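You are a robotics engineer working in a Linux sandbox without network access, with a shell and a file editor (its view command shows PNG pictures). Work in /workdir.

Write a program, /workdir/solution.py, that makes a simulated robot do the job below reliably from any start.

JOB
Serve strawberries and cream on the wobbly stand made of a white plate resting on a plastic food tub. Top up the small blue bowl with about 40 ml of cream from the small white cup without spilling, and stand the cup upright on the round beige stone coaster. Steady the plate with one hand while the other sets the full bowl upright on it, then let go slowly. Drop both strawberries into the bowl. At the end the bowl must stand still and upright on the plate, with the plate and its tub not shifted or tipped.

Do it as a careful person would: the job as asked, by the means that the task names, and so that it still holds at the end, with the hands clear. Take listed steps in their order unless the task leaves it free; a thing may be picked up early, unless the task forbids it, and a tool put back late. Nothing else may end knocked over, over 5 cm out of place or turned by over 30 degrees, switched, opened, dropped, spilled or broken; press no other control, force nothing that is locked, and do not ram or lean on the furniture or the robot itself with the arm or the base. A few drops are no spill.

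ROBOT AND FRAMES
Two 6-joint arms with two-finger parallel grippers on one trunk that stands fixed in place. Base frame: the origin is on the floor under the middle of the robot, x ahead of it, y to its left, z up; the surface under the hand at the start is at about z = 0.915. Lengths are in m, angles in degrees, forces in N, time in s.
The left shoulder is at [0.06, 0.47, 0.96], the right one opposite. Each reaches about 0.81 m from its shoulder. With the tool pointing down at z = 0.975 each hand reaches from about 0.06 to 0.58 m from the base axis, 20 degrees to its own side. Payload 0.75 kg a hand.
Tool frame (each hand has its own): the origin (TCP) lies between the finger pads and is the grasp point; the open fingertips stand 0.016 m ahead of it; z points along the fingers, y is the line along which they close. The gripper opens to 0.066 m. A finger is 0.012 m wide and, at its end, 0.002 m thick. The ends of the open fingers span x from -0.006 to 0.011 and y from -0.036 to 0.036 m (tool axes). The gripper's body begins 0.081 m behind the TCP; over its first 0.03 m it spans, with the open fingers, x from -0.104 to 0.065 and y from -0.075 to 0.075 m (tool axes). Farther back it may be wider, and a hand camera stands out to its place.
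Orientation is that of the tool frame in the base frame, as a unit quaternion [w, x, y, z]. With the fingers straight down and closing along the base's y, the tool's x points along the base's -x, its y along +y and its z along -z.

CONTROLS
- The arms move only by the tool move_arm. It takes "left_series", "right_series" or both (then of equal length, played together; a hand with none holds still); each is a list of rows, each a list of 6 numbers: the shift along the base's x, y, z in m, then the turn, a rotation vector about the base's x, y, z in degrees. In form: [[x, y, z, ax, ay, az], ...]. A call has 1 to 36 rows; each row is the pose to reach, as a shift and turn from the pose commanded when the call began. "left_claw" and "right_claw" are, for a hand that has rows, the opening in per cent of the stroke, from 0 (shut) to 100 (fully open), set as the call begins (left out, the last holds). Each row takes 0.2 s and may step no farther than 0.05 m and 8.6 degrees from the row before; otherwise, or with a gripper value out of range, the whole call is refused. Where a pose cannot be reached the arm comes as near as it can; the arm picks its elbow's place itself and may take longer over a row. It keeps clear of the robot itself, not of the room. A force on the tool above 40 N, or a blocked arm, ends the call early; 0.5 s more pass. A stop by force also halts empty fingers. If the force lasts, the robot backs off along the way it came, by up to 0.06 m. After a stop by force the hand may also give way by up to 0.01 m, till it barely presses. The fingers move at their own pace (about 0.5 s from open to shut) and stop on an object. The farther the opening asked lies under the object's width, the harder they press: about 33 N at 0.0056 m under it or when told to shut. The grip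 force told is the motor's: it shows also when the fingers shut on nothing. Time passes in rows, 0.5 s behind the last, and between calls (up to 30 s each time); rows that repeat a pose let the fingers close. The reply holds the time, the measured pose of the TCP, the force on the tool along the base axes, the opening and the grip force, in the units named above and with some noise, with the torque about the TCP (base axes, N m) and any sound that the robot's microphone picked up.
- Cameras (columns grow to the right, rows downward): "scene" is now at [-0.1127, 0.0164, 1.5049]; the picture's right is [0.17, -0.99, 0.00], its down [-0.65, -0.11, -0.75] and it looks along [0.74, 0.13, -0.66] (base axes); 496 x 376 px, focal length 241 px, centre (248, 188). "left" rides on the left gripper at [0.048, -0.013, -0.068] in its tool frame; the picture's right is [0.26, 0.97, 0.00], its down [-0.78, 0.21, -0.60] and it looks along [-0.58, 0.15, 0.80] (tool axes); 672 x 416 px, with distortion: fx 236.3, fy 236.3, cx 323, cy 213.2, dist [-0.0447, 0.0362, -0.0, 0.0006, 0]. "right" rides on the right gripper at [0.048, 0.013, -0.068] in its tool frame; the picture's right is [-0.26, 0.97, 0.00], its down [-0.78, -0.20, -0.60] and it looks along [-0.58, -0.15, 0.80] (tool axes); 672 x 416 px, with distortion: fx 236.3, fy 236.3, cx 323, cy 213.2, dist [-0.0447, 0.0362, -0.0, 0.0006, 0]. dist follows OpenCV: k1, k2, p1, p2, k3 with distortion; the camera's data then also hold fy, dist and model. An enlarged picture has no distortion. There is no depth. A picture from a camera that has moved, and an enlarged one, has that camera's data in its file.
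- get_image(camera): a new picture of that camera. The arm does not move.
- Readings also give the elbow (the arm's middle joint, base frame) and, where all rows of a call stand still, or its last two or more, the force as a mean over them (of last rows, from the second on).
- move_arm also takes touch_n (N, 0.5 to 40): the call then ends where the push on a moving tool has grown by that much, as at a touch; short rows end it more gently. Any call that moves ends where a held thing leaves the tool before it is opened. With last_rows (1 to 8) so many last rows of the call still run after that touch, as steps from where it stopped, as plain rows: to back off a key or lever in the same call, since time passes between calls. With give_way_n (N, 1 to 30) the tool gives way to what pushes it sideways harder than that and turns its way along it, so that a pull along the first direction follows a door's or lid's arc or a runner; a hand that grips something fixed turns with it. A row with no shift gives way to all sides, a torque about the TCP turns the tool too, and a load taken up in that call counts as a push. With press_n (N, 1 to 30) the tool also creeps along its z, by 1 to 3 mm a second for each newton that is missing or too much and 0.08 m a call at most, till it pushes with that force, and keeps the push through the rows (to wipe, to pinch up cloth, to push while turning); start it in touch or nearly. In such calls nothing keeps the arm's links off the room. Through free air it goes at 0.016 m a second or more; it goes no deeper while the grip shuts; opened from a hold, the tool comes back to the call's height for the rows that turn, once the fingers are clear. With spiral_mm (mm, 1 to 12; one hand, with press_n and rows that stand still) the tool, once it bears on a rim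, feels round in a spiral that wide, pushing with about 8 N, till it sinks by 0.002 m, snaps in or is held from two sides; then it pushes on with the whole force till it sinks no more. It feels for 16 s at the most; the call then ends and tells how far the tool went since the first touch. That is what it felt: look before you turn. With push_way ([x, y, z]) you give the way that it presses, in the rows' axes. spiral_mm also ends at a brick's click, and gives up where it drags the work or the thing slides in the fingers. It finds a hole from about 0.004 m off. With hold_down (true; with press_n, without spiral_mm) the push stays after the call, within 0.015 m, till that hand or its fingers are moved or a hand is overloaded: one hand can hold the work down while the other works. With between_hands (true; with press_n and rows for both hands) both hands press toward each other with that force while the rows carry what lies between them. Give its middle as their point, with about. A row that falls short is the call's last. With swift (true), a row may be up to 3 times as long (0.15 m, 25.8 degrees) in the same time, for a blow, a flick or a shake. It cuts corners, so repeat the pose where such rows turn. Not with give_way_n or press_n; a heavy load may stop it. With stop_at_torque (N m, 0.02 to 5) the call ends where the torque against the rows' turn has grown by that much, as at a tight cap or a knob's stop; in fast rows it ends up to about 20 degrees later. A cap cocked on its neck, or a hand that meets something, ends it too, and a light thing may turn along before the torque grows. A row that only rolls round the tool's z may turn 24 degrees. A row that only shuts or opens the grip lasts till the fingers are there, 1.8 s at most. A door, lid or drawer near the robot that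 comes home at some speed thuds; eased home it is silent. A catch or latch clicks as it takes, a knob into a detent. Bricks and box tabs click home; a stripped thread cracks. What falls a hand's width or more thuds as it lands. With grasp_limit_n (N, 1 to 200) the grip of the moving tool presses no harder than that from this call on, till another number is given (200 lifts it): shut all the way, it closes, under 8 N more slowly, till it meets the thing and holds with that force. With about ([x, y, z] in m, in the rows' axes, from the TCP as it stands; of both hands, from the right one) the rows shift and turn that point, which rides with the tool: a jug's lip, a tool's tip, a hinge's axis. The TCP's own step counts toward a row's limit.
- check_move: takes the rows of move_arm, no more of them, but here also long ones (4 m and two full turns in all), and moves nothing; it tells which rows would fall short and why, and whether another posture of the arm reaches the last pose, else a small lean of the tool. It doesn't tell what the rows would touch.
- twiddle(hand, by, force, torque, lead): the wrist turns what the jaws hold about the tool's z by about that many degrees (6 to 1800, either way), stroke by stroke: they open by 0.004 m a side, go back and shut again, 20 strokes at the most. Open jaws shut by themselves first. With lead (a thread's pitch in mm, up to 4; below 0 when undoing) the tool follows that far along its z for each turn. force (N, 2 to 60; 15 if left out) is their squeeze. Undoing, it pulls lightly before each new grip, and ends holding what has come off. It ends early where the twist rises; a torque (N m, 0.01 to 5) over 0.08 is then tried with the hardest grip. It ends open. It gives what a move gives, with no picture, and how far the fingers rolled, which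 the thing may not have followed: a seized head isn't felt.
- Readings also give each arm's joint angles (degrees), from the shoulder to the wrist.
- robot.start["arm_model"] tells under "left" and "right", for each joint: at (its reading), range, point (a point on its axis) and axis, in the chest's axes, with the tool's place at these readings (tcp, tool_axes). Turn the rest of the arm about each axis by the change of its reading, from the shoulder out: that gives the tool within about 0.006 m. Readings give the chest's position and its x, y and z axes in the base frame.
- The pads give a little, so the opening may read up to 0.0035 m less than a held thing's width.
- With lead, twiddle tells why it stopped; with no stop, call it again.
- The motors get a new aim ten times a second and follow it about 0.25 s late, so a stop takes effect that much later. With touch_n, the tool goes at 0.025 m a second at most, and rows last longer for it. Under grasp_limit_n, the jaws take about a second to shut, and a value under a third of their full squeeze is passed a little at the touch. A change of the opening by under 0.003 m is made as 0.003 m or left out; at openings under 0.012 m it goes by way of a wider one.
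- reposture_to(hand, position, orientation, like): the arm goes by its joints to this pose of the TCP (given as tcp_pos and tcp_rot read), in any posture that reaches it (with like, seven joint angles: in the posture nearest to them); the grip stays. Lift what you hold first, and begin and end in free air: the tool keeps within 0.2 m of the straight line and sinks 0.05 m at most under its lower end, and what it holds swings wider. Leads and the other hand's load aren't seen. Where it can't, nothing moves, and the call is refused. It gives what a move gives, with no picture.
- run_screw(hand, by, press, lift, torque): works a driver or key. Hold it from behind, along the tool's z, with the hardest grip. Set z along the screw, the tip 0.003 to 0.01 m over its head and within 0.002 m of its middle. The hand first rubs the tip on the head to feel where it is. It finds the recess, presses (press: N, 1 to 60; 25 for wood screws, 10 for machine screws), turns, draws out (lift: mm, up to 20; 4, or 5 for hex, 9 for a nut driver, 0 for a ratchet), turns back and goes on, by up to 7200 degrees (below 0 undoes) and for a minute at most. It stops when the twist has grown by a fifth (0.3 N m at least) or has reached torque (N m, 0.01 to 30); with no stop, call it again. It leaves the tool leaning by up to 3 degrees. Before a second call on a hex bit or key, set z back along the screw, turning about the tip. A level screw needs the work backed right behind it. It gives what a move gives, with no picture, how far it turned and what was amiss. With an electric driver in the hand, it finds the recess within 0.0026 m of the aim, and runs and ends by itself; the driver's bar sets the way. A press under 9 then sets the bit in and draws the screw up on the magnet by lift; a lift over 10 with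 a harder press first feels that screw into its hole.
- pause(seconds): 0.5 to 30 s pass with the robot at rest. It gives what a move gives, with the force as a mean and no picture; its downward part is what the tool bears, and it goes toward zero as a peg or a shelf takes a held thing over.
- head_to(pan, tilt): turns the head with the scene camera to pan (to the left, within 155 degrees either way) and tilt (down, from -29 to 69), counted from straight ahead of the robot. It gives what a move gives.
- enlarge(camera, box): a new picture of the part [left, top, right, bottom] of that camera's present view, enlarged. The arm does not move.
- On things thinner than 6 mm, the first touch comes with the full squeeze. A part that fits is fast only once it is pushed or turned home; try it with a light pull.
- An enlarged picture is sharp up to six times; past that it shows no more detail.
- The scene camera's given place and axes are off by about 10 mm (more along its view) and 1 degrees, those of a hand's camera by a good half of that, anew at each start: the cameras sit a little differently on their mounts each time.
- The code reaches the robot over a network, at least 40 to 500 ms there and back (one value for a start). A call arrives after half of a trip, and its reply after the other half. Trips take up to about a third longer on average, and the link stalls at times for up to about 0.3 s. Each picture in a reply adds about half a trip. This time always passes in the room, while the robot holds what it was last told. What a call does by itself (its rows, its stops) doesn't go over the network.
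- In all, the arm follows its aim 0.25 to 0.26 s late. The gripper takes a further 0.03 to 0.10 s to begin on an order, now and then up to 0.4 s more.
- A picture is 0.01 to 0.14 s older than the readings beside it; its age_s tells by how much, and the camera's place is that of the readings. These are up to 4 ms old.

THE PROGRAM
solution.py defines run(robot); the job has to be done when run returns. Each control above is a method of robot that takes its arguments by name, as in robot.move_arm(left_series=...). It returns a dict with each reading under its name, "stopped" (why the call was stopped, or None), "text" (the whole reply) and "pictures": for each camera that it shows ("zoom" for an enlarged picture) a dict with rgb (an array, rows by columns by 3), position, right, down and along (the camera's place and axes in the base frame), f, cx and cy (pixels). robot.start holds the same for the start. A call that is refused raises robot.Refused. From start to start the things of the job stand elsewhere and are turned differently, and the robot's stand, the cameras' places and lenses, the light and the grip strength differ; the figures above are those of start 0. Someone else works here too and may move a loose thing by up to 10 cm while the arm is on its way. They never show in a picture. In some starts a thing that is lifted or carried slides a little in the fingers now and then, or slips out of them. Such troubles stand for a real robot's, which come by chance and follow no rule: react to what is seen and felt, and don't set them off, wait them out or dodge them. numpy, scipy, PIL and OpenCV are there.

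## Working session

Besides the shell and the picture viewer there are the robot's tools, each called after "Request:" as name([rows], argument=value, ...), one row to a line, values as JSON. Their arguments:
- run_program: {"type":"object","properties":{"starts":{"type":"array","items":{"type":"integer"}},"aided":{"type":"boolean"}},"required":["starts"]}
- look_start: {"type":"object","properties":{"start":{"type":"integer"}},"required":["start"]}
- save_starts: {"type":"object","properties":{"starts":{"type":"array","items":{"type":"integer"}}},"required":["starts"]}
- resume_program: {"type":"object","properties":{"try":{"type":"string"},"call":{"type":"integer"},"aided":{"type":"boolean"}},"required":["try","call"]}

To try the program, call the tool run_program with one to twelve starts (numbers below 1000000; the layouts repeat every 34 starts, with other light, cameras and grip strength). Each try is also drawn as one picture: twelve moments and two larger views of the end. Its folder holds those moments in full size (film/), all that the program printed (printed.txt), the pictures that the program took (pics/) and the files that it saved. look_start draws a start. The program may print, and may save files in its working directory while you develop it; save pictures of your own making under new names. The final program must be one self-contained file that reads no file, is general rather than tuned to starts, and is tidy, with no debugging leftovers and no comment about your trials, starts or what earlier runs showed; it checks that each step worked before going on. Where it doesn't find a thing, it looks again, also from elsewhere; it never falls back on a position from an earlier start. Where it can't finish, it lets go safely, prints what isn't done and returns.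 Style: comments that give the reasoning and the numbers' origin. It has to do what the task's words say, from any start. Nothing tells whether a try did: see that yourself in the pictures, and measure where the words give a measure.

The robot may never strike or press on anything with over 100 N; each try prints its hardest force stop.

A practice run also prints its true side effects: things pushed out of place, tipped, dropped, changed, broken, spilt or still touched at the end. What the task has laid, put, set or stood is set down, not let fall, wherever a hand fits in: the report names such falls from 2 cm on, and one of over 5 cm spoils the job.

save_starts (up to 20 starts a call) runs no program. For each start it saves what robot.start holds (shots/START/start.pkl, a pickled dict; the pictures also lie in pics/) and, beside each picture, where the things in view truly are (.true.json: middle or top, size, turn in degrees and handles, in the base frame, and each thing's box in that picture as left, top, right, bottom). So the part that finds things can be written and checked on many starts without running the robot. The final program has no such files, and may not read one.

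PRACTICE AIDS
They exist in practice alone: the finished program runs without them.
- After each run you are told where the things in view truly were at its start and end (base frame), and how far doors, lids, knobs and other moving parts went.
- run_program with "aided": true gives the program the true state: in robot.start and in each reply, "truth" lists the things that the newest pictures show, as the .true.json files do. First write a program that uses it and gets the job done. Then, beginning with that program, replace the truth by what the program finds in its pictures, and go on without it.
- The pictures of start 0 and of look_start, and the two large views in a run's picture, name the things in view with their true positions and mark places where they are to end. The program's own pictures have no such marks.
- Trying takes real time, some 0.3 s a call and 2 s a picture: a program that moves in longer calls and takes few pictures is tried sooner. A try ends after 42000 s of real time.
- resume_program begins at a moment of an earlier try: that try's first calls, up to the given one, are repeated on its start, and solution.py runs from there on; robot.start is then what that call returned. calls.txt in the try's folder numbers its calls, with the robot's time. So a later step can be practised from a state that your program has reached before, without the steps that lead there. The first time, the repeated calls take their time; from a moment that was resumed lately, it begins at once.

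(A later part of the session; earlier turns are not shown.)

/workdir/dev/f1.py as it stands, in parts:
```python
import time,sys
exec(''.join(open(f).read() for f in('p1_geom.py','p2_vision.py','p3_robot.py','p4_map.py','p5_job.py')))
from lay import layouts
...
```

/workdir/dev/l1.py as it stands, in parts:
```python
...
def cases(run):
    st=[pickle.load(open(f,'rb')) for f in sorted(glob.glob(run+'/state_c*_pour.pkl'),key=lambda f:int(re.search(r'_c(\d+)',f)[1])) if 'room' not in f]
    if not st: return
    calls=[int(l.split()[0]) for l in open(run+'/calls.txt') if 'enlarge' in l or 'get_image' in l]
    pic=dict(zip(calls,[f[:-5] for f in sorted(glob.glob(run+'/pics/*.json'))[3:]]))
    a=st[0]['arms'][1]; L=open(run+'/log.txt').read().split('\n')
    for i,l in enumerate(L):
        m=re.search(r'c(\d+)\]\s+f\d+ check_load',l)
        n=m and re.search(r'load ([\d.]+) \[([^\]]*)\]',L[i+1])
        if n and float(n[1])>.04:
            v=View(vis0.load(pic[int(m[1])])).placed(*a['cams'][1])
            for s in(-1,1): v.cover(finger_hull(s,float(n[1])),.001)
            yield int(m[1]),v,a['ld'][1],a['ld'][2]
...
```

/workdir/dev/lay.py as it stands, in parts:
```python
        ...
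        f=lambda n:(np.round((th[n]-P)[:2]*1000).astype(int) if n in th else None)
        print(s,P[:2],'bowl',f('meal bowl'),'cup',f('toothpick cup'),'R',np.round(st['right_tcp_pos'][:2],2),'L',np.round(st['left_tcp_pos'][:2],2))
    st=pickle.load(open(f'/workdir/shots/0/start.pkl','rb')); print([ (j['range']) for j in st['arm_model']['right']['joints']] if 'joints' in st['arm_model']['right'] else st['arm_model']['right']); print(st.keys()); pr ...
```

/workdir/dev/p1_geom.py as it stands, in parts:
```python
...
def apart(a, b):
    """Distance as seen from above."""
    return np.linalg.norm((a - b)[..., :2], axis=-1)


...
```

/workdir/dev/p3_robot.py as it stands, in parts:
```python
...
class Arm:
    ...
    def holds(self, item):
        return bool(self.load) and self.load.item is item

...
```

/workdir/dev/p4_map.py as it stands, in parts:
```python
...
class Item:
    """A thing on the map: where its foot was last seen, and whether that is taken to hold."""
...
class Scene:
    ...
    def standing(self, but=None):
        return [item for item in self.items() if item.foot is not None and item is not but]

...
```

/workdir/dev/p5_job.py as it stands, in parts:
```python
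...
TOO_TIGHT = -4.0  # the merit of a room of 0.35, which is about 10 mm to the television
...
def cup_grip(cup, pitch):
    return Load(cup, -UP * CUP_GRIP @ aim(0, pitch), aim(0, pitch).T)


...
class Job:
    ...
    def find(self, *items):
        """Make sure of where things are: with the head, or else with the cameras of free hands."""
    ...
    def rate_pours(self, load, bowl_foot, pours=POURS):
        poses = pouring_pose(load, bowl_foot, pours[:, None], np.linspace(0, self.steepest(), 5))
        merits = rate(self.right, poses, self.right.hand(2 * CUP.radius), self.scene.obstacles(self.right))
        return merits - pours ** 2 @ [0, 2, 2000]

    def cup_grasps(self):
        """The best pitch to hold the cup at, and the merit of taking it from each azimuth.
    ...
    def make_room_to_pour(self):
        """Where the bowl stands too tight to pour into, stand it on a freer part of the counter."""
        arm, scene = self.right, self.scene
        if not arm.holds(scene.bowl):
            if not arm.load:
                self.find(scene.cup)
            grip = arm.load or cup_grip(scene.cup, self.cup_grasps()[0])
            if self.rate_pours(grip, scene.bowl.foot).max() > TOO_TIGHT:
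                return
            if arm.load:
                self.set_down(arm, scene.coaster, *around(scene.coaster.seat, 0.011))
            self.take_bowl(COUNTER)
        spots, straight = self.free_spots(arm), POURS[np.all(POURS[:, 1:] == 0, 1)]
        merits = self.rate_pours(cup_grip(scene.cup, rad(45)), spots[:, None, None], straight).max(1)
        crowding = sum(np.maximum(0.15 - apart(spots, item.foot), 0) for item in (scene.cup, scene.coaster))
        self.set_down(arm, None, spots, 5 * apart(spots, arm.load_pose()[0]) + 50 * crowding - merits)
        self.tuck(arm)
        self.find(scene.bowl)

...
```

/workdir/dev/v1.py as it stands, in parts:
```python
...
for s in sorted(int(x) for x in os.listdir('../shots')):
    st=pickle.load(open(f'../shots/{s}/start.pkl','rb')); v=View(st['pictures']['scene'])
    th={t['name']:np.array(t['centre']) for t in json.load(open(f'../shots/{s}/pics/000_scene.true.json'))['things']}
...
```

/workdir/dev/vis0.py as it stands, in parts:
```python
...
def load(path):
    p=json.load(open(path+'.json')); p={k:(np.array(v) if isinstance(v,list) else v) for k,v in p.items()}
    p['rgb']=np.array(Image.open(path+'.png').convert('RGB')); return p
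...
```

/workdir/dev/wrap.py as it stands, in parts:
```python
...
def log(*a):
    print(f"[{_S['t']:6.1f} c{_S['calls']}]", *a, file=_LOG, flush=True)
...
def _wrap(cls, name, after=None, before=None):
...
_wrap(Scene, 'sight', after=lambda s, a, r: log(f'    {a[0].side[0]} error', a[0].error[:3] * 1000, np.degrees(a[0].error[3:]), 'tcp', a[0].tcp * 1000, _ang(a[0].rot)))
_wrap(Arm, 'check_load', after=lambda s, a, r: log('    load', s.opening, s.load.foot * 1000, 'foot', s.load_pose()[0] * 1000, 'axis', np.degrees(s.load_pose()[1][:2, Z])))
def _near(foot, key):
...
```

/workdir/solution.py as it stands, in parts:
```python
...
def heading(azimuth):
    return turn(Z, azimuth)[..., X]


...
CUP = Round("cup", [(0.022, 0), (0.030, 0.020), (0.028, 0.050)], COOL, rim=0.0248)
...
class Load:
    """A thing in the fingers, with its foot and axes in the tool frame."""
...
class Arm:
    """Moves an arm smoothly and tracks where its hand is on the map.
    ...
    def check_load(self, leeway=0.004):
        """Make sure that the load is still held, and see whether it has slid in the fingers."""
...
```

```bash
cd /workdir/dev && python3 - <<'EOF'
import pickle
for s in (7,30):
    d=pickle.load(open(f'../shots/{s}/start.pkl','rb')); print(s,d['left_tcp_pos'],d['right_tcp_pos'],d['left_joint angles'])
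def sub(path, old, new):
    s=open(path).read(); assert s.count(old)==1,(path,old,s.count(old))
    open(path,'w').write(s.replace(old,new))
p='p5_job.py'
sub(p,'''        """Where the bowl stands too tight to pour into, stand it on a freer part of the counter."""
        arm, scene = self.right, self.scene
        if not arm.holds(scene.bowl):
            if not arm.load:
                self.find(scene.cup)
            grip = arm.load or cup_grip(scene.cup, self.cup_grasps()[0])
            if self.rate_pours(grip, scene.bowl.foot).max() > TOO_TIGHT:
                return
''','''        """Where the bowl stands too tight to pour into, or bars the way to the cup, move it to a freer spot."""
        arm, scene = self.right, self.scene
        if not arm.holds(scene.bowl):
            grip, barred = arm.load, False
            if not grip:
                self.find(scene.cup)
                pitch, takes = self.cup_grasps()
                grip = cup_grip(scene.cup, pitch)
                barred = takes.max() < TOO_TIGHT and apart(scene.cup.foot, scene.bowl.foot) < 0.13
            if self.rate_pours(grip, scene.bowl.foot).max() > TOO_TIGHT and not barred:
                return
''')
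EOF
python3 f1.py | grep -v "^  " | cut -c1-60; head -30 ../runs/017_start7/printed.txt; cat lay.py
```

```text
7 [0.301, 0.4705, 1.1787] [0.2883, -0.2065, 1.1824] [-0.1, -17.7, 0.0, 85.3, 0.1, 112.9, -0.3]
30 [0.3005, 0.4698, 1.1585] [0.2352, -0.6762, 1.1754] [0.1, -19.3, 0.0, 90.7, -0.1, 108.9, 0.1]
0 ['37', '53', '63', '68', '74', '82']
0.001 ['39', '55', '65', '70', '76', '84']
0.002 ['41', '57', '67', '72', '78', '84']
0.003 ['43', '59', '69', '74', '81', '84']
 0 [-0.7 -3.0] cup -22/39 tv:1.0 e79 pour 7,-10,16 tv:0.6 e4
 2 [-0.6 -0.1] cup -60/42 tv:0.9 e62 pour 7,0,0 tv:1.3 e58 p
 3 [-0.2 -0.6] cup -53/42 cup:1.2 e50 pour -7,0,0 tv:1.0 e47
 4 [-0.6 -0.8] cup -53/42 tv:1.0 e58 pour 38,-20,8 joints:1.
 5 [-0.7 -7.2] cup -38/42 tv:0.9 e46 pour 53,-30,16 joints:0
 6 [-0.2 -0.1] cup -45/55 cup:1.2 e76 pour -30,0,0 joints:1.
 7 [-0.1 -0.1] cup -38/46 cup:1.2 e64 pour 38,-10,0 tv:1.3 e
 8 [-0.4 -0.1] cup -68/46 tv:1.0 e60 pour -7,0,0 tv:1.4 e64 
 9 [-0.2 -0.0] cup -60/42 cup:1.2 e53 pour 30,0,0 joints:1.4
10 [-0.2 -0.1] cup -38/42 tv:1.2 e55 pour 22,0,0 joints:1.5 
11 [-0.1 -0.1] cup -45/46 cup:1.2 e56 pour -7,0,0 joints:1.5
12 [-0.2 -0.3] cup -45/42 cup:1.2 e57 pour 0,10,-8 plate:1.3
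13 [-0.2 -0.1] cup -53/46 cup:1.2 e58 pour 38,-10,0 tv:1.5 e
14 [-0.2 -1.4] cup -38/42 cup:1.2 e77 pour 0,-20,8 tv:0.9 e6
15 [-0.2 -0.0] cup -38/42 cup:1.2 e57 pour 45,0,0 joints:1.5
16 [-0.2 -0.1] cup -38/50 cup:1.2 e56 pour 98,0,0 tv:1.4 e64
17 [-0.5 -1.6] cup -53/50 joints:0.9 e45 pour 68,-30,16 bowl
18 [-0.2 -0.2] cup -45/46 cup:1.2 e86 pour 7,-10,0 tv:1.2 e7
19 [-0.2 -0.1] cup -45/39 cup:1.2 e61 pour 30,0,0 joints:1.4
22 [-0.2 -0.1] cup -53/46 cup:1.2 e58 pour -7,0,0 joints:1.5
23 [-0.2 -0.8] cup -53/46 cup:1.2 e81 pour -7,-10,8 tv:0.9 e
25 [-0.8 -0.0] cup -60/39 tv:0.8 e76 pour 60,0,0 joints:1.5 
26 [-0.1 -0.2] cup -30/42 cup:1.2 e58 pour 15,0,8 tv:1.3 e61
28 [-0.1 -0.0] cup -30/46 cup:1.2 e58 pour 38,0,0 joints:1.5
29 [-0.5 -0.3] cup -53/42 tv:1.0 e61 pour -7,0,0 joints:1.2 
30 [-2.9 -1.2] cup -68/36 tv:0.5 e54 pour 0,-10,16 tv:0.8 e5
31 [-0.2 -0.1] cup -30/46 cup:1.2 e69 pour 38,-10,0 tv:1.3 e
32 [-0.3 -0.1] cup -53/39 tv:1.1 e63 pour 0,0,0 plate:1.3 e5
33 [-3.5 -0.1] cup -53/39 tv:0.4 e72 pour 15,0,0 plate:1.5 e
34 [-0.7 -3.0] cup -22/39 tv:1.0 e79 pour 7,-10,16 tv:0.6 e4
35 [-0.5 -0.1] cup -53/39 tv:0.9 e56 pour 68,0,0 joints:2.0 
Trouble: the right camera does not show the bowl where it was.
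Trouble: the right camera does not show the bowl where it was.
Trouble: the right arm stopped: stopped in row 12 (right hand): the held thing left the tool; the commanded pose is now the measured one.
Trouble: there is no room for the hand.
Trouble: there is no room for the hand.
Trouble: there is no room for the hand.
Not done: topping up the bowl, standing the cup on the coaster, setting the bowl on the plate, dropping the first strawberry in, dropping the second strawberry in, checking the result.
import os,json,pickle,numpy as np
def layouts():
    out={}
    for s in sorted(int(x) for x in os.listdir('/workdir/shots')):
        th={}
        for c in('scene','left','right'):
            f=f'/workdir/shots/{s}/pics/000_{c}.true.json'
            if os.path.exists(f):
                for t in json.load(open(f))['things']: th[t['name']]=np.array(t['centre'])
        out[s]=th
    return out
if __name__=='__main__':
    for s,th in layouts().items():
        P=th['side plate']; st=pickle.load(open(f'/workdir/shots/{s}/start.pkl','rb'))
        f=lambda n:(np.round((th[n]-P)[:2]*1000).astype(int) if n in th else None)
        print(s,P[:2],'bowl',f('meal bowl'),'cup',f('toothpick cup'),'R',np.round(st['right_tcp_pos'][:2],2),'L',np.round(st['left_tcp_pos'][:2],2))
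    st=pickle.load(open(f'/workdir/shots/0/start.pkl','rb')); print([ (j['range']) for j in st['arm_model']['right']['joints']] if 'joints' in st['arm_model']['right'] else st['arm_model']['right']); print(st.keys()); print(st['pictures']['right'].keys(), st['pictures']['right']['position'], st['pictures']['right']['along'])
```

```bash
cd /workdir/dev && cat > inject.py <<'EOF'

# ---- DEV ONLY: fault injection (a wrong map stands in for a moved thing) ----
_I = dict(on=None)
def _inj_setup(job):
    st = job.robot.start
    sig = [round(v, 3) for v in st['right_tcp_pos'][:2]]
    _I['on'] = not any(abs(sig[0] - a) < .002 and abs(sig[1] - b) < .002 for a, b in [(0.2883, -0.2065), (0.2352, -0.6762)])
    _I['rng'] = rng = np.random.default_rng(int(abs(sum(st['right_joint angles']) * 10 + sum(st['left_joint angles']) * 1000)))
    names = ['cup', 'pour', 'coaster', 'bowl', 'berry', 'slip']
    _I['todo'] = set(rng.choice(names, 3, replace=False)) if _I['on'] else set()
    log('INJECT plan', sorted(_I['todo']))
def _shift(job, key, item):
    if key not in _I['todo']: return
    _I['todo'].discard(key); sc = job.scene; rng = _I['rng']
    for _ in range(200):
        d = heading(rng.uniform(0, 7)) * rng.choice([0.015, 0.04, 0.07, 0.1]); f = item.foot + d
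        if (all(apart(o.foot, f) > o.shape.radius + item.shape.radius + .015 for o in sc.standing(item)) and f[1] > sc.television[1] + .05 and .3 < f[0] < .68):
            item.foot = f; log('INJECT', key, item.name, 'map off by', d * 1000); return
def _in(name):
    f = sys._getframe(1)
    while f:
        if f.f_code.co_name == name: return f
        f = f.f_back
def _before_introduce(job, a):
    if _in('take_cup'): _shift(job, 'cup', job.scene.cup)
    elif _in('take_bowl'): _shift(job, 'bowl', job.scene.bowl)
    elif _in('take_berry'): _shift(job, 'berry', _in('take_berry').f_locals['berry'])
def _before_drop(job, a):
    if 'slip' in _I['todo']:
        _I['todo'].discard('slip'); log('INJECT slip'); a[0].grip(0.045, limit=3); a[0].grip(0, limit=3, seconds=1.6)
_wrap(Job, 'survey', before=lambda s, a: _inj_setup(s))
_wrap(Job, 'introduce', before=_before_introduce)
_wrap(Job, 'pour', before=lambda s, a: _shift(s, 'pour', s.scene.bowl))
_wrap(Job, 'find', after=lambda s, a, r: a == (s.scene.coaster,) and _shift(s, 'coaster', s.scene.coaster))
_wrap(Job, 'drop_berry', before=_before_drop)
EOF
cat > build.sh <<'EOF'
#!/bin/bash
# build.sh [final|inject]
cd /workdir/dev
if [ "$1" = final ]; then cat p[1-5]_*.py > ../solution.py; elif [ "$1" = inject ]; then cat p[1-5]_*.py wrap.py inject.py > ../solution.py; else cat p[1-5]_*.py wrap.py > ../solution.py; fi
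python3 -m py_compile ../solution.py && wc -l ../solution.py; rm -rf ../__pycache__
EOF
python3 - <<'EOF'
s=open('wrap.py').read()
s=s.replace("log('    load', s.opening, s.load.foot * 1000,","log('    load', s.opening, f'slid {s.load.slid * 1000:.1f} firm {s.load.firm}', s.load.foot * 1000,")
open('wrap.py','w').write(s)
s=open('l1.py').read(); s=s.replace(r"load ([\d.]+) \[([^\]]*)\]",r"load ([\d.]+) "); open('l1.py','w').write(s)
EOF
./build.sh inject; python3 -m pyflakes ../solution.py 2>/dev/null | head
cat > l3.py <<'EOF'
# smoke test of track_load on saved pictures
exec(open('l1.py').read().split("def wide")[0]); exec(open('p4_map.py').read())
for c,v,foot,rot in cases('../runs/017_start7'):
    a=Arm.__new__(Arm); it=Item(CUP); a.load=Load(it,foot,rot,.055); a.opening=.054; a.look=lambda *k:v; a.camera=v; a.load_pose=lambda:(foot,rot); t=time.time()
    a.check_load(); print(c,a.load.foot*1000,round(a.load.slid*1000,1),a.load.firm,round(a.load.depth*1000,1),round(time.time()-t,1))
EOF
python3 l3.py
```

```text
2047 ../solution.py
41 [23.4  0.5 23.8] 0.0 True 24.8 0.1
44 [39.2  0.2 47.7] 28.2 False -3.3 4.2
48 [39.3  0.2 47.7] 28.3 False -3.4 3.7
52 [47.7  2.  39. ] 28.4 False -3.5 3.2
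54 [47.6  2.  37.6] 27.4 False -2.6 3.7
66 [47.   0.4 42.8] 29.9 False -5.1 3.9
70 [46.3 -0.3 43.2] 29.8 False -5.0 3.8
72 [47.   0.6 39.1] 27.4 False -2.6 3.6
```

Request:
run_program(starts=[7,30,36,37,38,42,43,44,45,46,47,48], aided=true)

```text
start 7: the program ran to its end; ended at 367 s after 205 calls; force stops 0; side effects: none; picture: runs/018_start7/film.png
truly, at the start (base frame, m): toothpick cup middle [0.651, -0.343, 0.94], turned -21.0 degrees; meal bowl middle [0.442, -0.31, 0.945], turned 129.0 degrees; sandstone coaster middle [0.67, -0.22, 0.918], turned 90.0 degrees; side plate middle [0.51, -0.09, 0.988], turned 90.0 degrees; hulled strawberry middle [0.47, 0.27, 0.933], turned 90.0 degrees; hulled strawberry middle [0.5, 0.15, 0.933], turned 90.0 degrees; lid middle [0.51, -0.09, 0.973], turned 90.0 degrees; bread roll middle [0.548, 0.48, 0.962]; television power button middle [0.51, -0.394, 1.005], slid to -0.0 (shut 0.0, open 0.002); food tub middle [0.51, -0.09, 0.945], turned 90.0 degrees; coupon book middle [0.555, 0.515, 0.937], turned 74.0 degrees; crossword book middle [0.55, 0.485, 0.921], turned 78.0 degrees
truly, at the end (base frame, m): toothpick cup middle [0.673, -0.219, 0.947], turned 40.0 degrees; meal bowl middle [0.511, -0.088, 1.013], turned 143.0 degrees; sandstone coaster middle [0.67, -0.22, 0.918], turned 90.0 degrees; side plate middle [0.511, -0.089, 0.988], turned 90.0 degrees; hulled strawberry middle [0.53, -0.091, 1.012], turned 5.0 degrees; hulled strawberry middle [0.498, -0.075, 1.017], turned 82.0 degrees; television cord middle [0.436, -0.642, 0.933]; television middle [0.51, -0.685, 1.093], turned 90.0 degrees; bread roll middle [0.548, 0.48, 0.962]; coupon book middle [0.555, 0.515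, 0.937], turned 74.0 degrees; crossword book middle [0.55, 0.485, 0.921], turned 78.0 degrees
truly, parts that move: television power button slides from 0 (shut) to 2 (open) mm: -0 at the start, -0 to -0 on the way, -0 at the end; island linen top drawer slides from 0 (shut) to 400 (open) mm: 0 at the start, 0 to 0 on the way, 0 at the end; island pan drawer slides from 0 (shut) to 400 (open) mm: 0 at the start, 0 to 0 on the way, 0 at the end
Poured 41 ml of cream.
The strawberries and cream are served.

start 30: the program ran to its end; ended at 363 s after 211 calls; force stops 0; side effects: none; picture: runs/018_start30/film.png
truly, at the start (base frame, m): toothpick cup middle [0.559, -0.332, 0.94], turned 3.0 degrees; meal bowl middle [0.426, -0.222, 0.945], turned 166.0 degrees; sandstone coaster middle [0.57, -0.12, 0.918], turned 90.0 degrees; side plate middle [0.41, 0.01, 0.988], turned 90.0 degrees; hulled strawberry middle [0.37, 0.37, 0.933], turned 90.0 degrees; hulled strawberry middle [0.4, 0.25, 0.933], turned 90.0 degrees; television plug middle [0.305, -0.674, 0.994], turned -180.0 degrees; television middle [0.412, -0.585, 1.093], turned 90.0 degrees; bread roll middle [0.448, 0.58, 0.962]; television cord middle [0.337, -0.542, 0.933]; crossword book middle [0.45, 0.585, 0.921], turned 78.0 degrees; coupon book middle [0.455, 0.615, 0.937], turned 74.0 degrees; soda maker middle [0.472, -0.99, 1.12], turned 90.0 degrees
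truly, at the end (base frame, m): toothpick cup middle [0.573, -0.12, 0.947], turned 86.0 degrees; meal bowl middle [0.411, 0.015, 1.013], turned -124.0 degrees; sandstone coaster middle [0.57, -0.12, 0.918], turned 90.0 degrees; side plate middle [0.41, 0.012, 0.988], turned 90.0 degrees; hulled strawberry middle [0.397, -0.002, 1.017], turned 127.0 degrees; hulled strawberry middle [0.408, 0.032, 1.017], turned 121.0 degrees; television middle [0.412, -0.585, 1.093], turned 90.0 degrees; television plug middle [0.305, -0.674, 0.994], turned -180.0 degrees; television cord middle [0.337, -0.542, 0.933]; bread roll middle [0.448, 0.58, 0.962]; crossword book middle [0.45, 0.585, 0.921], turned 78.0 degrees; coupon book middle [0.455, 0.615, 0.937], turned 74.0 degrees
truly, parts that move: television power button slides from 0 (shut) to 2 (open) mm: -0 at the start, -0 to -0 on the way, -0 at the end; island linen top drawer slides from 0 (shut) to 400 (open) mm: 0 at the start, 0 to 0 on the way, 0 at the end; island pan drawer slides from 0 (shut) to 400 (open) mm: 0 at the start, 0 to 0 on the way, 0 at the end
Poured 42 ml of cream.
The strawberries and cream are served.

start 36: the program ran to its end; ended at 470 s after 278 calls; force stops 0; side effects: none; picture: runs/018_start36/film.png
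truly, at the start (base frame, m): toothpick cup middle [0.585, -0.354, 0.94], turned 4.0 degrees; meal bowl middle [0.429, -0.225, 0.945], turned 5.0 degrees; sandstone coaster middle [0.57, -0.17, 0.918], turned 90.0 degrees; side plate middle [0.41, -0.04, 0.988], turned 90.0 degrees; hulled strawberry middle [0.37, 0.32, 0.933], turned 90.0 degrees; hulled strawberry middle [0.4, 0.2, 0.933], turned 90.0 degrees; television plug middle [0.305, -0.724, 0.994], turned -180.0 degrees; television middle [0.41, -0.635, 1.093], turned 90.0 degrees; bread roll middle [0.448, 0.53, 0.962]; coupon book middle [0.455, 0.565, 0.937], turned 74.0 degrees; crossword book middle [0.45, 0.535, 0.921], turned 78.0 degrees; television cord middle [0.336, -0.592, 0.933]; soda maker middle [0.472, -1.04, 1.12], turned 90.0 degrees
truly, at the end (base frame, m): toothpick cup middle [0.583, -0.171, 0.947], turned 72.0 degrees; meal bowl middle [0.412, -0.041, 1.013], turned 17.0 degrees; sandstone coaster middle [0.57, -0.17, 0.918], turned 90.0 degrees; side plate middle [0.411, -0.039, 0.988], turned 90.0 degrees; hulled strawberry middle [0.404, -0.027, 1.017], turned 35.0 degrees; hulled strawberry middle [0.414, -0.057, 1.017], turned 74.0 degrees; television middle [0.41, -0.635, 1.093], turned 90.0 degrees; television cord middle [0.336, -0.592, 0.933]; television plug middle [0.305, -0.724, 0.994], turned -180.0 degrees; bread roll middle [0.448, 0.53, 0.962]; coupon book middle [0.455, 0.565, 0.937], turned 74.0 degrees; crossword book middle [0.45, 0.535, 0.921], turned 78.0 degrees
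truly, parts that move: television power button slides from 0 (shut) to 2 (open) mm: -0 at the start, -0 to -0 on the way, -0 at the end; island linen top drawer slides from 0 (shut) to 400 (open) mm: 0 at the start, 0 to 0 on the way, 0 at the end; remote power button slides from 0 (shut) to 2 (open) mm: -0 at the start, -0 to -0 on the way, -0 at the end; island pan drawer slides from 0 (shut) to 400 (open) mm: 0 at the start, 0 to 0 on the way, 0 at the end
Trouble: the cup has been moved.
Trouble: the bowl has been moved.
Poured 41 ml of cream.
Trouble: the strawberry is not in the hand.
The strawberries and cream are served.

start 37: the program ran to its end; ended at 455 s after 263 calls; force stops 0; side effects: none; picture: runs/018_start37/film.png
truly, at the start (base frame, m): toothpick cup middle [0.561, -0.246, 0.94], turned 55.0 degrees; meal bowl middle [0.424, -0.156, 0.945], turned 121.0 degrees; sandstone coaster middle [0.57, -0.12, 0.918], turned 90.0 degrees; side plate middle [0.41, 0.01, 0.988], turned 90.0 degrees; hulled strawberry middle [0.37, 0.37, 0.933], turned 90.0 degrees; hulled strawberry middle [0.4, 0.25, 0.933], turned 90.0 degrees; television plug middle [0.305, -0.674, 0.994], turned -180.0 degrees; television middle [0.41, -0.585, 1.093], turned 90.0 degrees; television cord middle [0.336, -0.542, 0.933]; food tub middle [0.41, 0.01, 0.945], turned 90.0 degrees; soda maker middle [0.472, -0.99, 1.12], turned 90.0 degrees; wrapped straw middle [0.57, 0.19, 0.918], turned 82.0 degrees
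truly, at the end (base frame, m): toothpick cup middle [0.582, -0.119, 0.947], turned 102.0 degrees; meal bowl middle [0.41, 0.013, 1.013], turned 150.0 degrees; sandstone coaster middle [0.57, -0.12, 0.918], turned 90.0 degrees; side plate middle [0.41, 0.011, 0.988], turned 90.0 degrees; hulled strawberry middle [0.428, 0.012, 1.017], turned -16.0 degrees; hulled strawberry middle [0.393, 0.02, 1.017], turned 55.0 degrees; television middle [0.41, -0.585, 1.093], turned 90.0 degrees; television plug middle [0.305, -0.674, 0.994], turned -180.0 degrees; television cord middle [0.336, -0.542, 0.933]; bread roll middle [0.448, 0.58, 0.962]; crossword book middle [0.45, 0.585, 0.921], turned 78.0 degrees; coupon book middle [0.455, 0.615, 0.937], turned 74.0 degrees
truly, parts that move: television power button slides from 0 (shut) to 2 (open) mm: -0 at the start, -0 to -0 on the way, -0 at the end; island linen top drawer slides from 0 (shut) to 400 (open) mm: 0 at the start, 0 to 0 on the way, 0 at the end; island pan drawer slides from 0 (shut) to 400 (open) mm: 0 at the start, 0 to 0 on the way, 0 at the end
Trouble: there is no room for the hand.
Poured 41 ml of cream.
Trouble: the coaster has been moved.
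Trouble: the strawberry is not in the hand.
The strawberries and cream are served.

start 38: the program ran to its end; ended at 454 s after 261 calls; force stops 0; side effects: none; picture: runs/018_start38/film.png
truly, at the start (base frame, m): toothpick cup middle [0.66, -0.402, 0.94], turned -15.0 degrees; meal bowl middle [0.499, -0.292, 0.945], turned -80.0 degrees; sandstone coaster middle [0.67, -0.22, 0.918], turned 90.0 degrees; side plate middle [0.51, -0.09, 0.988], turned 90.0 degrees; hulled strawberry middle [0.47, 0.27, 0.933], turned 90.0 degrees; hulled strawberry middle [0.5, 0.15, 0.933], turned 90.0 degrees; bread roll middle [0.548, 0.48, 0.962]; coupon book middle [0.555, 0.515, 0.937], turned 74.0 degrees; crossword book middle [0.55, 0.485, 0.921], turned 78.0 degrees; television power button middle [0.51, -0.394, 1.005], slid to -0.0 (shut 0.0, open 0.002); food tub middle [0.51, -0.09, 0.945], turned 90.0 degrees
truly, at the end (base frame, m): toothpick cup middle [0.674, -0.22, 0.947], turned 55.0 degrees; meal bowl middle [0.516, -0.086, 1.013], turned -54.0 degrees; sandstone coaster middle [0.67, -0.22, 0.918], turned 90.0 degrees; side plate middle [0.51, -0.089, 0.988], turned 90.0 degrees; hulled strawberry middle [0.517, -0.105, 1.011], turned 91.0 degrees; hulled strawberry middle [0.499, -0.072, 1.016], turned 6.0 degrees; television cord middle [0.436, -0.642, 0.933]; television middle [0.51, -0.685, 1.093], turned 90.0 degrees; bread roll middle [0.548, 0.48, 0.962]; coupon book middle [0.555, 0.515, 0.937], turned 74.0 degrees; crossword book middle [0.55, 0.485, 0.921], turned 78.0 degrees
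truly, parts that move: television power button slides from 0 (shut) to 2 (open) mm: -0 at the start, -0 to -0 on the way, -0 at the end; island linen top drawer slides from 0 (shut) to 400 (open) mm: 0 at the start, 0 to 0 on the way, 0 at the end; remote power button slides from 0 (shut) to 2 (open) mm: -0 at the start, -0 to -0 on the way, -0 at the end; island pan drawer slides from 0 (shut) to 400 (open) mm: 0 at the start, 0 to 0 on the way, 0 at the end
Trouble: there is no room for the hand.
Trouble: the bowl has been moved.
Poured 40 ml of cream.
Trouble: the strawberry is not in the hand.
The strawberries and cream are served.

start 42: the program ran to its end; ended at 462 s after 409 calls; force stops 0; side effects: toothpick cup tipped; spilled 49 ml or g; toothpick cup was dropped, not set down; something was spilt; picture: runs/018_start42/film.png
truly, at the start (base frame, m): toothpick cup middle [0.589, -0.407, 0.94], turned 42.0 degrees; meal bowl middle [0.435, -0.265, 0.945], turned 142.0 degrees; sandstone coaster middle [0.57, -0.22, 0.918], turned 90.0 degrees; side plate middle [0.41, -0.09, 0.988], turned 90.0 degrees; hulled strawberry middle [0.37, 0.27, 0.933], turned 90.0 degrees; hulled strawberry middle [0.4, 0.15, 0.933], turned 90.0 degrees; bread roll middle [0.448, 0.48, 0.962]; coupon book middle [0.455, 0.515, 0.937], turned 74.0 degrees; crossword book middle [0.45, 0.485, 0.921], turned 78.0 degrees; food tub middle [0.41, -0.09, 0.945], turned 90.0 degrees
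truly, at the end (base frame, m): toothpick cup middle [0.591, -0.42, 0.942], turned 10.0 degrees; meal bowl middle [0.435, -0.265, 0.945], turned 142.0 degrees; sandstone coaster middle [0.57, -0.22, 0.918], turned 90.0 degrees; side plate middle [0.41, -0.09, 0.988], turned 90.0 degrees; hulled strawberry middle [0.37, 0.27, 0.933], turned 90.0 degrees; hulled strawberry middle [0.4, 0.15, 0.933], turned 90.0 degrees; television middle [0.41, -0.685, 1.093], turned 90.0 degrees; television cord middle [0.336, -0.642, 0.933]; bread roll middle [0.448, 0.48, 0.962]; coupon book middle [0.455, 0.515, 0.937], turned 74.0 degrees; crossword book middle [0.45, 0.485, 0.921], turned 78.0 degrees; fish oil bottle middle [0.52, -0.64, 0.96], turned 90.0 degrees
truly, parts that move: television power button slides from 0 (shut) to 2 (open) mm: -0 at the start, -0 to -0 on the way, -0 at the end; island linen top drawer slides from 0 (shut) to 400 (open) mm: 0 at the start, 0 to 0 on the way, 0 at the end; remote power button slides from 0 (shut) to 2 (open) mm: -0 at the start, -0 to -0 on the way, -0 at the end
Trouble: the right camera does not show the cup where it was.
Trouble: the right arm stopped: stopped in row 15 (right hand): the held thing left the tool; the commanded pose is now the measured one.
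Trouble: the cup is nowhere to be seen.
Trouble: the cup is nowhere to be seen.
Trouble: the cup is nowhere to be seen.
Trouble: the cup is nowhere to be seen.
Not done: topping up the bowl, standing the cup on the coaster, setting the bowl on the plate, dropping the first strawberry in, dropping the second strawberry in, checking the result.

start 43: the program ran to its end; ended at 463 s after 266 calls; force stops 0; side effects: none; picture: runs/018_start43/film.png
truly, at the start (base frame, m): toothpick cup middle [0.6, -0.34, 0.94], turned -22.0 degrees; meal bowl middle [0.42, -0.296, 0.945], turned 103.0 degrees; sandstone coaster middle [0.67, -0.22, 0.918], turned 90.0 degrees; side plate middle [0.51, -0.09, 0.988], turned 90.0 degrees; hulled strawberry middle [0.47, 0.27, 0.933], turned 90.0 degrees; hulled strawberry middle [0.5, 0.15, 0.933], turned 90.0 degrees; bread roll middle [0.548, 0.48, 0.962]; television power button middle [0.51, -0.394, 1.005], slid to -0.0 (shut 0.0, open 0.002); coupon book middle [0.555, 0.515, 0.937], turned 74.0 degrees; food tub middle [0.51, -0.09, 0.945], turned 90.0 degrees; crossword book middle [0.55, 0.485, 0.921], turned 78.0 degrees
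truly, at the end (base frame, m): toothpick cup middle [0.672, -0.219, 0.947], turned 52.0 degrees; meal bowl middle [0.514, -0.084, 1.013], turned 132.0 degrees; sandstone coaster middle [0.67, -0.22, 0.918], turned 90.0 degrees; side plate middle [0.51, -0.088, 0.988], turned 90.0 degrees; hulled strawberry middle [0.527, -0.07, 1.017], turned -33.0 degrees; hulled strawberry middle [0.501, -0.098, 1.017], turned 75.0 degrees; television cord middle [0.436, -0.641, 0.933]; television middle [0.51, -0.685, 1.093], turned 90.0 degrees; television plug middle [0.405, -0.773, 0.994], turned -180.0 degrees; bread roll middle [0.548, 0.48, 0.962]; coupon book middle [0.555, 0.515, 0.937], turned 74.0 degrees; crossword book middle [0.55, 0.485, 0.921], turned 78.0 degrees
truly, parts that move: television power button slides from 0 (shut) to 2 (open) mm: -0 at the start, -0 to -0 on the way, -0 at the end; island linen top drawer slides from 0 (shut) to 400 (open) mm: 0 at the start, 0 to 0 on the way, 0 at the end; island pan drawer slides from 0 (shut) to 400 (open) mm: 0 at the start, 0 to 0 on the way, 0 at the end
Trouble: the cup has been moved.
Poured 39 ml of cream.
Trouble: the strawberry has been moved.
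Trouble: the strawberry is not in the hand.
The strawberries and cream are served.

start 44: the simulator could not run this start; take another

start 45: the program ran to its end; ended at 463 s after 271 calls; force stops 0; side effects: none; picture: runs/018_start45/film.png
truly, at the start (base frame, m): toothpick cup middle [0.663, -0.364, 0.94], turned 33.0 degrees; meal bowl middle [0.442, -0.256, 0.945], turned 125.0 degrees; sandstone coaster middle [0.67, -0.22, 0.918], turned 90.0 degrees; side plate middle [0.51, -0.09, 0.988], turned 90.0 degrees; hulled strawberry middle [0.47, 0.27, 0.933], turned 90.0 degrees; hulled strawberry middle [0.5, 0.15, 0.933], turned 90.0 degrees; television plug middle [0.405, -0.773, 0.994], turned -180.0 degrees; television middle [0.51, -0.685, 1.093], turned 90.0 degrees; bread roll middle [0.548, 0.48, 0.962]; television cord middle [0.436, -0.641, 0.933]; coupon book middle [0.555, 0.515, 0.937], turned 74.0 degrees; crossword book middle [0.55, 0.485, 0.921], turned 78.0 degrees
truly, at the end (base frame, m): toothpick cup middle [0.675, -0.22, 0.947], turned 99.0 degrees; meal bowl middle [0.513, -0.085, 1.013], turned 141.0 degrees; sandstone coaster middle [0.67, -0.22, 0.918], turned 90.0 degrees; side plate middle [0.51, -0.087, 0.988], turned 91.0 degrees; hulled strawberry middle [0.497, -0.071, 1.017], turned 101.0 degrees; hulled strawberry middle [0.533, -0.085, 1.017], turned 61.0 degrees; television cord middle [0.436, -0.641, 0.933]; television middle [0.51, -0.685, 1.093], turned 90.0 degrees; bread roll middle [0.548, 0.48, 0.962]; coupon book middle [0.555, 0.515, 0.937], turned 74.0 degrees; crossword book middle [0.55, 0.485, 0.921], turned 78.0 degrees
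truly, parts that move: television power button slides from 0 (shut) to 2 (open) mm: -0 at the start, -0 to -0 on the way, -0 at the end; island linen top drawer slides from 0 (shut) to 400 (open) mm: 0 at the start, 0 to 0 on the way, 0 at the end; island pan drawer slides from 0 (shut) to 400 (open) mm: 0 at the start, 0 to 0 on the way, 0 at the end
Trouble: the bowl has been moved.
Poured 39 ml of cream.
Trouble: the bowl has been moved.
Trouble: the strawberry is not in the hand.
The strawberries and cream are served.

start 46: the program ran to its end; ended at 496 s after 265 calls; force stops 0; side effects: none; picture: runs/018_start46/film.png
truly, at the start (base frame, m): toothpick cup middle [0.589, -0.252, 0.94], turned -54.0 degrees; meal bowl middle [0.401, -0.124, 0.945], turned 178.0 degrees; sandstone coaster middle [0.57, -0.12, 0.918], turned 90.0 degrees; side plate middle [0.41, 0.01, 0.988], turned 90.0 degrees; hulled strawberry middle [0.37, 0.37, 0.933], turned 90.0 degrees; hulled strawberry middle [0.4, 0.25, 0.933], turned 90.0 degrees; television plug middle [0.305, -0.674, 0.994], turned -180.0 degrees; television middle [0.41, -0.585, 1.093], turned 90.0 degrees; television cord middle [0.336, -0.542, 0.933]; food tub middle [0.41, 0.01, 0.945], turned 90.0 degrees; soda maker middle [0.472, -0.99, 1.12], turned 90.0 degrees; wrapped straw middle [0.57, 0.19, 0.918], turned 82.0 degrees
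truly, at the end (base frame, m): toothpick cup middle [0.569, -0.12, 0.947], turned 7.0 degrees; meal bowl middle [0.41, 0.013, 1.013], turned 178.0 degrees; sandstone coaster middle [0.57, -0.12, 0.918], turned 90.0 degrees; side plate middle [0.41, 0.011, 0.988], turned 90.0 degrees; hulled strawberry middle [0.411, -0.003, 1.016], turned 95.0 degrees; hulled strawberry middle [0.397, 0.03, 1.016], turned -5.0 degrees; television middle [0.41, -0.585, 1.093], turned 90.0 degrees; television plug middle [0.305, -0.674, 0.994], turned -180.0 degrees; television cord middle [0.336, -0.542, 0.933]; bread roll middle [0.448, 0.58, 0.962]; crossword book middle [0.45, 0.585, 0.921], turned 78.0 degrees; coupon book middle [0.455, 0.615, 0.937], turned 74.0 degrees
truly, parts that move: television power button slides from 0 (shut) to 2 (open) mm: -0 at the start, -0 to -0 on the way, -0 at the end; island linen top drawer slides from 0 (shut) to 400 (open) mm: 0 at the start, 0 to 0 on the way, 0 at the end; island pan drawer slides from 0 (shut) to 400 (open) mm: 0 at the start, 0 to 0 on the way, 0 at the end
Poured 39 ml of cream.
Trouble: the bowl has been moved.
Trouble: the strawberry has been moved.
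Trouble: the strawberry is not in the hand.
The strawberries and cream are served.

start 47: the program ran to its end; ended at 430 s after 277 calls; force stops 0; side effects: none; picture: runs/018_start47/film.png
truly, at the start (base frame, m): toothpick cup middle [0.611, -0.333, 0.94], turned 11.0 degrees; meal bowl middle [0.419, -0.321, 0.945], turned 130.0 degrees; sandstone coaster middle [0.67, -0.22, 0.918], turned 90.0 degrees; side plate middle [0.51, -0.09, 0.988], turned 90.0 degrees; hulled strawberry middle [0.47, 0.27, 0.933], turned 90.0 degrees; hulled strawberry middle [0.5, 0.15, 0.933], turned 90.0 degrees; television plug middle [0.405, -0.773, 0.994], turned -180.0 degrees; television middle [0.51, -0.685, 1.093], turned 90.0 degrees; bread roll middle [0.548, 0.48, 0.962]; television cord middle [0.436, -0.641, 0.933]; coupon book middle [0.555, 0.515, 0.937], turned 74.0 degrees; crossword book middle [0.55, 0.485, 0.921], turned 78.0 degrees
truly, at the end (base frame, m): toothpick cup middle [0.673, -0.22, 0.947], turned 81.0 degrees; meal bowl middle [0.513, -0.082, 1.013], turned -163.0 degrees; sandstone coaster middle [0.67, -0.22, 0.918], turned 90.0 degrees; side plate middle [0.511, -0.088, 0.988], turned 91.0 degrees; hulled strawberry middle [0.523, -0.095, 1.017], turned 54.0 degrees; hulled strawberry middle [0.503, -0.064, 1.017], turned 86.0 degrees; television cord middle [0.436, -0.641, 0.933]; television middle [0.51, -0.685, 1.093], turned 90.0 degrees; bread roll middle [0.548, 0.48, 0.962]; coupon book middle [0.555, 0.515, 0.937], turned 74.0 degrees; crossword book middle [0.55, 0.485, 0.921], turned 78.0 degrees
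truly, parts that move: television power button slides from 0 (shut) to 2 (open) mm: -0 at the start, -0 to -0 on the way, -0 at the end; island linen top drawer slides from 0 (shut) to 400 (open) mm: 0 at the start, 0 to 0 on the way, 0 at the end; island pan drawer slides from 0 (shut) to 400 (open) mm: 0 at the start, 0 to 0 on the way, 0 at the end
Trouble: the bowl has been moved.
Poured 40 ml of cream.
Trouble: the bowl has been moved.
Trouble: there is no room for the hand.
The strawberries and cream are served.

start 48: the program ran to its end; ended at 359 s after 241 calls; force stops 0; side effects: strawberry is still touched; picture: runs/018_start48/film.png
truly, at the start (base frame, m): toothpick cup middle [0.598, -0.3, 0.94], turned 40.0 degrees; meal bowl middle [0.415, -0.278, 0.945], turned 177.0 degrees; sandstone coaster middle [0.57, -0.17, 0.918], turned 90.0 degrees; side plate middle [0.41, -0.04, 0.988], turned 90.0 degrees; hulled strawberry middle [0.37, 0.32, 0.933], turned 90.0 degrees; hulled strawberry middle [0.4, 0.2, 0.933], turned 90.0 degrees; television plug middle [0.305, -0.724, 0.994], turned -180.0 degrees; television middle [0.411, -0.635, 1.093], turned 90.0 degrees; bread roll middle [0.448, 0.53, 0.962]; television cord middle [0.336, -0.592, 0.933]; coupon book middle [0.455, 0.565, 0.937], turned 74.0 degrees; crossword book middle [0.45, 0.535, 0.921], turned 78.0 degrees; soda maker middle [0.472, -1.04, 1.12], turned 90.0 degrees
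truly, at the end (base frame, m): toothpick cup middle [0.578, -0.178, 0.947], turned 86.0 degrees; meal bowl middle [0.408, -0.036, 1.013], turned -107.0 degrees; sandstone coaster middle [0.57, -0.17, 0.918], turned 90.0 degrees; side plate middle [0.41, -0.039, 0.988], turned 90.0 degrees; hulled strawberry middle [0.195, 0.509, 1.134], turned 47.0 degrees; hulled strawberry middle [0.4, 0.2, 0.933], turned 90.0 degrees; television middle [0.411, -0.635, 1.093], turned 90.0 degrees; television cord middle [0.336, -0.592, 0.933]; television plug middle [0.305, -0.724, 0.994], turned -180.0 degrees; bread roll middle [0.448, 0.53, 0.962]; coupon book middle [0.455, 0.565, 0.937], turned 74.0 degrees; crossword book middle [0.45, 0.535, 0.921], turned 78.0 degrees
truly, parts that move: television power button slides from 0 (shut) to 2 (open) mm: -0 at the start, -0 to -0 on the way, -0 at the end; island linen top drawer slides from 0 (shut) to 400 (open) mm: 0 at the start, 0 to 0 on the way, 0 at the end; island pan drawer slides from 0 (shut) to 400 (open) mm: 0 at the start, 0 to 0 on the way, 0 at the end
Trouble: the bowl has been moved.
Poured 40 ml of cream.
Trouble: the coaster has been moved.
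Trouble: the strawberry has been moved.
Trouble: the strawberry is not in the hand.
Trouble: there is no room for the hand.
Trouble: there is no room for the hand.
Trouble: there is no room for the hand.
Trouble: there is no room for the hand.
Not done: dropping the first strawberry in, dropping the second strawberry in, checking the result.
```

```bash
cd /workdir; grep -v "pick merit\| error \|truth lid\|locate" runs/018_start42/log.txt | sed -n 8,85p | cut -c1-200
```

```text
[  14.0 c20]   f006 seek_straw sup 0.89 seen 1.00 score 0.34/0.34 chi 0 d [ 4.7 -2.1 -1. ] 
[  14.0 c22]   f007 find_television sup 0.84 seen 1.00 score 0.32/0.00 chi 0 d [5.9 3.4 0. ] 
[  14.0 c22]     tv [  -5.8 -305.7] head [-0.1  3.5  2.6] [ 1.1  0.1 -0.1]
[  14.0 c22] == top_up_bowl (real 87)
[  14.0 c22] == read_level bowl  (real 87)
[  14.0 c23]   f008 cream_in_bowl sup 0.91 seen 1.00 score 0.33/0.33 chi 1 d [-0.2  0.1  1.7] 
[  14.0 c23]     LEVEL bowl 27.01
[  14.0 c23] == read_level cup  (real 89)
[  14.0 c24]   f009 cream_in_cup sup 0.89 seen 1.00 score 0.31/0.31 chi 2 d [-0.2  0.1  3. ] 
[  14.0 c24]     LEVEL cup 31.07
[  14.0 c24] == make_room_to_pour (real 91)
[  14.0 c24] == take_cup (real 94)
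[  14.0 c24] INJECT cup cup map off by [16.  68.1  0. ]
[  14.0 c24] == introduce right (real 94)
[  14.0 c24] == overlook right plate (real 94)
[  28.1 c25]     grip r 0.0660 -> 0.0661 0.0 tcp [ 197.4 -521.5 1142.9]
[  34.2 c26]     travel r to [ 304.3 -183.9 1149.3] [53. 80.] q [49. -1. 74.  0. 97. -3.] miss [0.4 0.8 0.7] learnt [[0.0, 0.2], [-0.1, 0.1]]
[  34.2 c27]   f010 calibrate sup 1.00 seen 1.00 score 0.39/0.12 chi 1 d [ 4.3  2.5 -1.7] [-0.  -0.   0.1]
[  34.2 c28]   f011 review_plate sup 0.90 seen 1.00 score 0.35/0.35 chi 0 d [ 0.1  0.  -0.1] 
[  34.2 c29]   f012 review_bowl sup 0.83 seen 0.84 score 0.25/0.25 chi 1 d [-0.2  0.1  1.4] 
[  34.2 c30]   f013 sight_plate sup 0.98 seen 0.90 score 0.34/0.06 chi 1 d [10.1 12.8  0.6] [ 0.   0.3  0.  -1.8  0.3 -0.6]
[  34.2 c30] == approach right cup     (real 140)
[  40.7 c31]     grip r 0.0660 -> 0.0661 0.1 tcp [ 319.7 -173.6 1148.8]
[  47.5 c32]     travel r to [ 567.7 -299.4 1012.7] [-30.  46.] q [ 31.  18.  86. -44.  60.  79.] miss [-1.1  1.6 -2.8] learnt [[0.0, 0.1], [-0.0, -0.3]]
[  47.5 c33]   f014 review_coast sup 0.89 seen 0.82 score 0.25/0.25 chi 1 d [-0.5  0.   2. ] 
[  47.5 c34]   f015 review_bowl sup 0.91 seen 1.00 score 0.34/0.33 chi 1 d [-0.1  0.1  1.6] 
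[  47.5 c35]   f016 review_cup sup 0.25 seen 0.42 score 0.02/0.02 chi 0 d [-8.1  2.1  0.4] 
[  47.5 c37]   f017 sight_cup sup 0.40 seen 0.90 score 0.11/0.04 chi 28 d [41.9  3.9 -2.8] [  1.6   1.3   0.5   2.4  -0.9 -11.3]
[  47.5 c37] TROUBLE in sight the right camera does not show the cup where it was
[  47.5 c37] == take_stock (real 197)
[  47.5 c37] == tuck left (real 197)
[  47.5 c37] == tuck right (real 197)
[  64.6 c39]     travel r to [ 208.4 -507.5 1143.8] [-21.  90.] q [-20. -37. 106.  -0. 111.  -0.] miss [ 0.8 -1.  -0.2] learnt [[0.3, 0.2], [0.1, -0.0]]
[  64.6 c45]   f022 seek_cup sup 0.89 seen 1.00 score 0.32/0.05 chi 2 d [-18.1   5.2   2.8] 
[  64.6 c47] == top_up_bowl (real 257)
[  64.6 c47] == make_room_to_pour (real 257)
[  64.6 c47] == take_cup (real 260)
[  64.6 c47] == introduce right (real 260)
[  64.6 c47] == overlook right plate (real 260)
[  73.1 c48]     grip r 0.0660 -> 0.0661 0.2 tcp [ 208.1 -508.6 1142.8]
[  79.5 c49]     travel r to [ 281.6 -149.  1149.3] [37. 80.] q [57. -1. 75. -4. 97. 19.] miss [-0.1 -0.8 -0.9] learnt [[0.2, 0.3], [-0.1, 0.0]]
[  79.5 c50]   f025 review_plate sup 0.89 seen 0.82 score 0.28/0.28 chi 0 d [ 0.4 -0.1 -0.2] 
[  79.5 c51]   f026 review_bowl sup 0.87 seen 0.68 score 0.21/0.21 chi 0 d [ 0.3 -0.2  1.2] 
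[  79.5 c52]   f027 sight_plate sup 0.95 seen 0.94 score 0.34/0.34 chi 0 d [0.1 1.1 0.1] [ 0.   0.   0.  -0.2  0.3 -0.3]
[  79.5 c52] == approach right cup     (real 301)
[  84.6 c53]     grip r 0.0660 -> 0.0661 0.0 tcp [ 281.8 -148.6 1148.5]
[  91.8 c54]     travel r to [ 574.6 -344.7 1012.7] [-60.  46.] q [ 28.  29.  69. -44.  83.  94.] miss [ 0.1  0.6 -1.9] learnt [[0.2, 0.2], [-0.2, -0.0]]
[  91.8 c55]   f028 review_coast sup 0.86 seen 0.82 score 0.24/0.23 chi 1 d [-0.1  0.   1.7] 
[  91.8 c56]   f029 review_cup sup 0.98 seen 0.60 score 0.22/0.21 chi 1 d [ 1.2 -0.8  1.7] 
[  91.8 c57]   f030 sight_cup sup 0.88 seen 1.00 score 0.32/0.06 chi 0 d [ 7.2 -5.  -0.1] [ 0.1 -0.1  0.   1.  -0.2 -2. ]
[  95.7 c58]     line r to [ 586.8 -365.7  987.6] [-60.  46.] miss [-0.5 -0.6  0.2] [0.3 0.1 0. ]
[  95.7 c59]   f031 sight_cup sup 0.81 seen 1.00 score 0.29/0.29 chi 0 d [ 0.8 -0.3 -0.3] [ 0.   0.  -0.1  0.   0.1  0. ]
[  99.0 c60]     line r to [ 595.5 -380.8  969.6] [-60.  46.] miss [-0.2  0.4 -0.2] [-0.2 -0.1  0.1]
[  99.0 c61]   f032 sight_cup sup 0.65 seen 1.00 score 0.23/0.22 chi 0 d [ 1.3  0.9 -0.4] [-0.  -0.  -0.1  0.1  0.3  0.3]
[ 102.6 c62]     line r to [ 605.9 -398.8  948. ] [-60.  46.] miss [0.3 1.  0.4] [-0.  -0.1  0. ]
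[ 105.0 c63]     grip r 0.0000 -> 0.0566 32.9 tcp [ 606.  -398.1  948.3]
[ 105.0 c64]   f033 fit_load sup 1.00 seen 0.68 score 0.25/0.18 chi 0 d [-1.  -0.9  0.2] [ 0.1 -0.2 -0.3]
[ 105.0 c64]     load 0.0566 slid 0.6 firm True [23.8  0.5 24.1] foot [ 606.1 -399.   915.1] axis [-0.1 -0.3]
[ 108.3 c65]       truth toothpick cup [ 588. -406.  979.] tilt 1
[ 108.3 c65]     line r to [ 605.7 -399.2  994.5] [-60.  46.] miss [-0.3  0.8 -7.5] [ 0.2  0.6 -0.2]
[ 108.3 c66]   f034 fit_load sup 1.00 seen 0.67 score 0.24/0.24 chi 0 d [-0.9 -0.2  0.7] [-0.3  0.4  0.3]
[ 108.3 c66]     load 0.0562 slid 0.6 firm True [23.8  0.5 24.1] foot [ 605.4 -399.4  954.3] axis [ 0.6 -0.1]
[ 108.3 c66] == pour  (real 401)
[ 113.8 c67]       truth toothpick cup [ 591. -420.  942.] tilt 94
[ 113.8 c67] STOPPED stopped in row 15 (right hand): the held thing left the tool; the commanded pose is now the measured one [(0.0661, 0.1), (0.0, 25.3)]
[ 113.8 c67] SOUND heard: thud
[ 114.8 c68] TROUBLE in travel the right arm stopped: stopped in row 15 (right hand): the held thing left the tool; the commanded pose is now the measured one
[ 114.8 c68] == take_stock (real 449)
[ 114.8 c68] TROUBLE in check_load the cup is not in the hand
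[ 114.8 c68] == tuck left (real 449)
[ 114.8 c68] == tuck right (real 449)
[ 124.3 c70]     travel r to [ 217.7 -510.9 1143.1] [-21.  90.] q [-20. -37. 106.  -0. 111.  -0.] miss [ 0.  -1.7  0.1] learnt [[0.0, 0.0], [-0.1, -0.1]]
[ 124.3 c75]   f038 seek_cup sup 0.17 seen 1.00 score 0.05/0.04 chi 0 d [-10.   -4.6  -0.2] 
[ 124.3 c76]   f039 seek_cup sup 0.11 seen 1.00 score 0.04/0.02 chi 0 d [-8.   8.5 -0.3] 
[ 124.3 c77]   f040 seek_cup sup 0.12 seen 0.80 score 0.03/0.03 chi 1 d [-24.2  14.8  -0.2] 
[ 124.3 c78]   f041 seek_cup sup 0.21 seen 1.00 score 0.07/0.05 chi 0 d [-9.1  8.6 -0.5] 
[ 130.4 c82]   f042 seek_cup sup 0.16 seen 1.00 score 0.05/0.04 chi 0 d [-16.9  -3.6  -0.3] 
[ 130.4 c83]   f043 seek_cup sup 0.09 seen 1.00 score 0.03/0.02 chi 0 d [3.2 1.3 0.1] 
```

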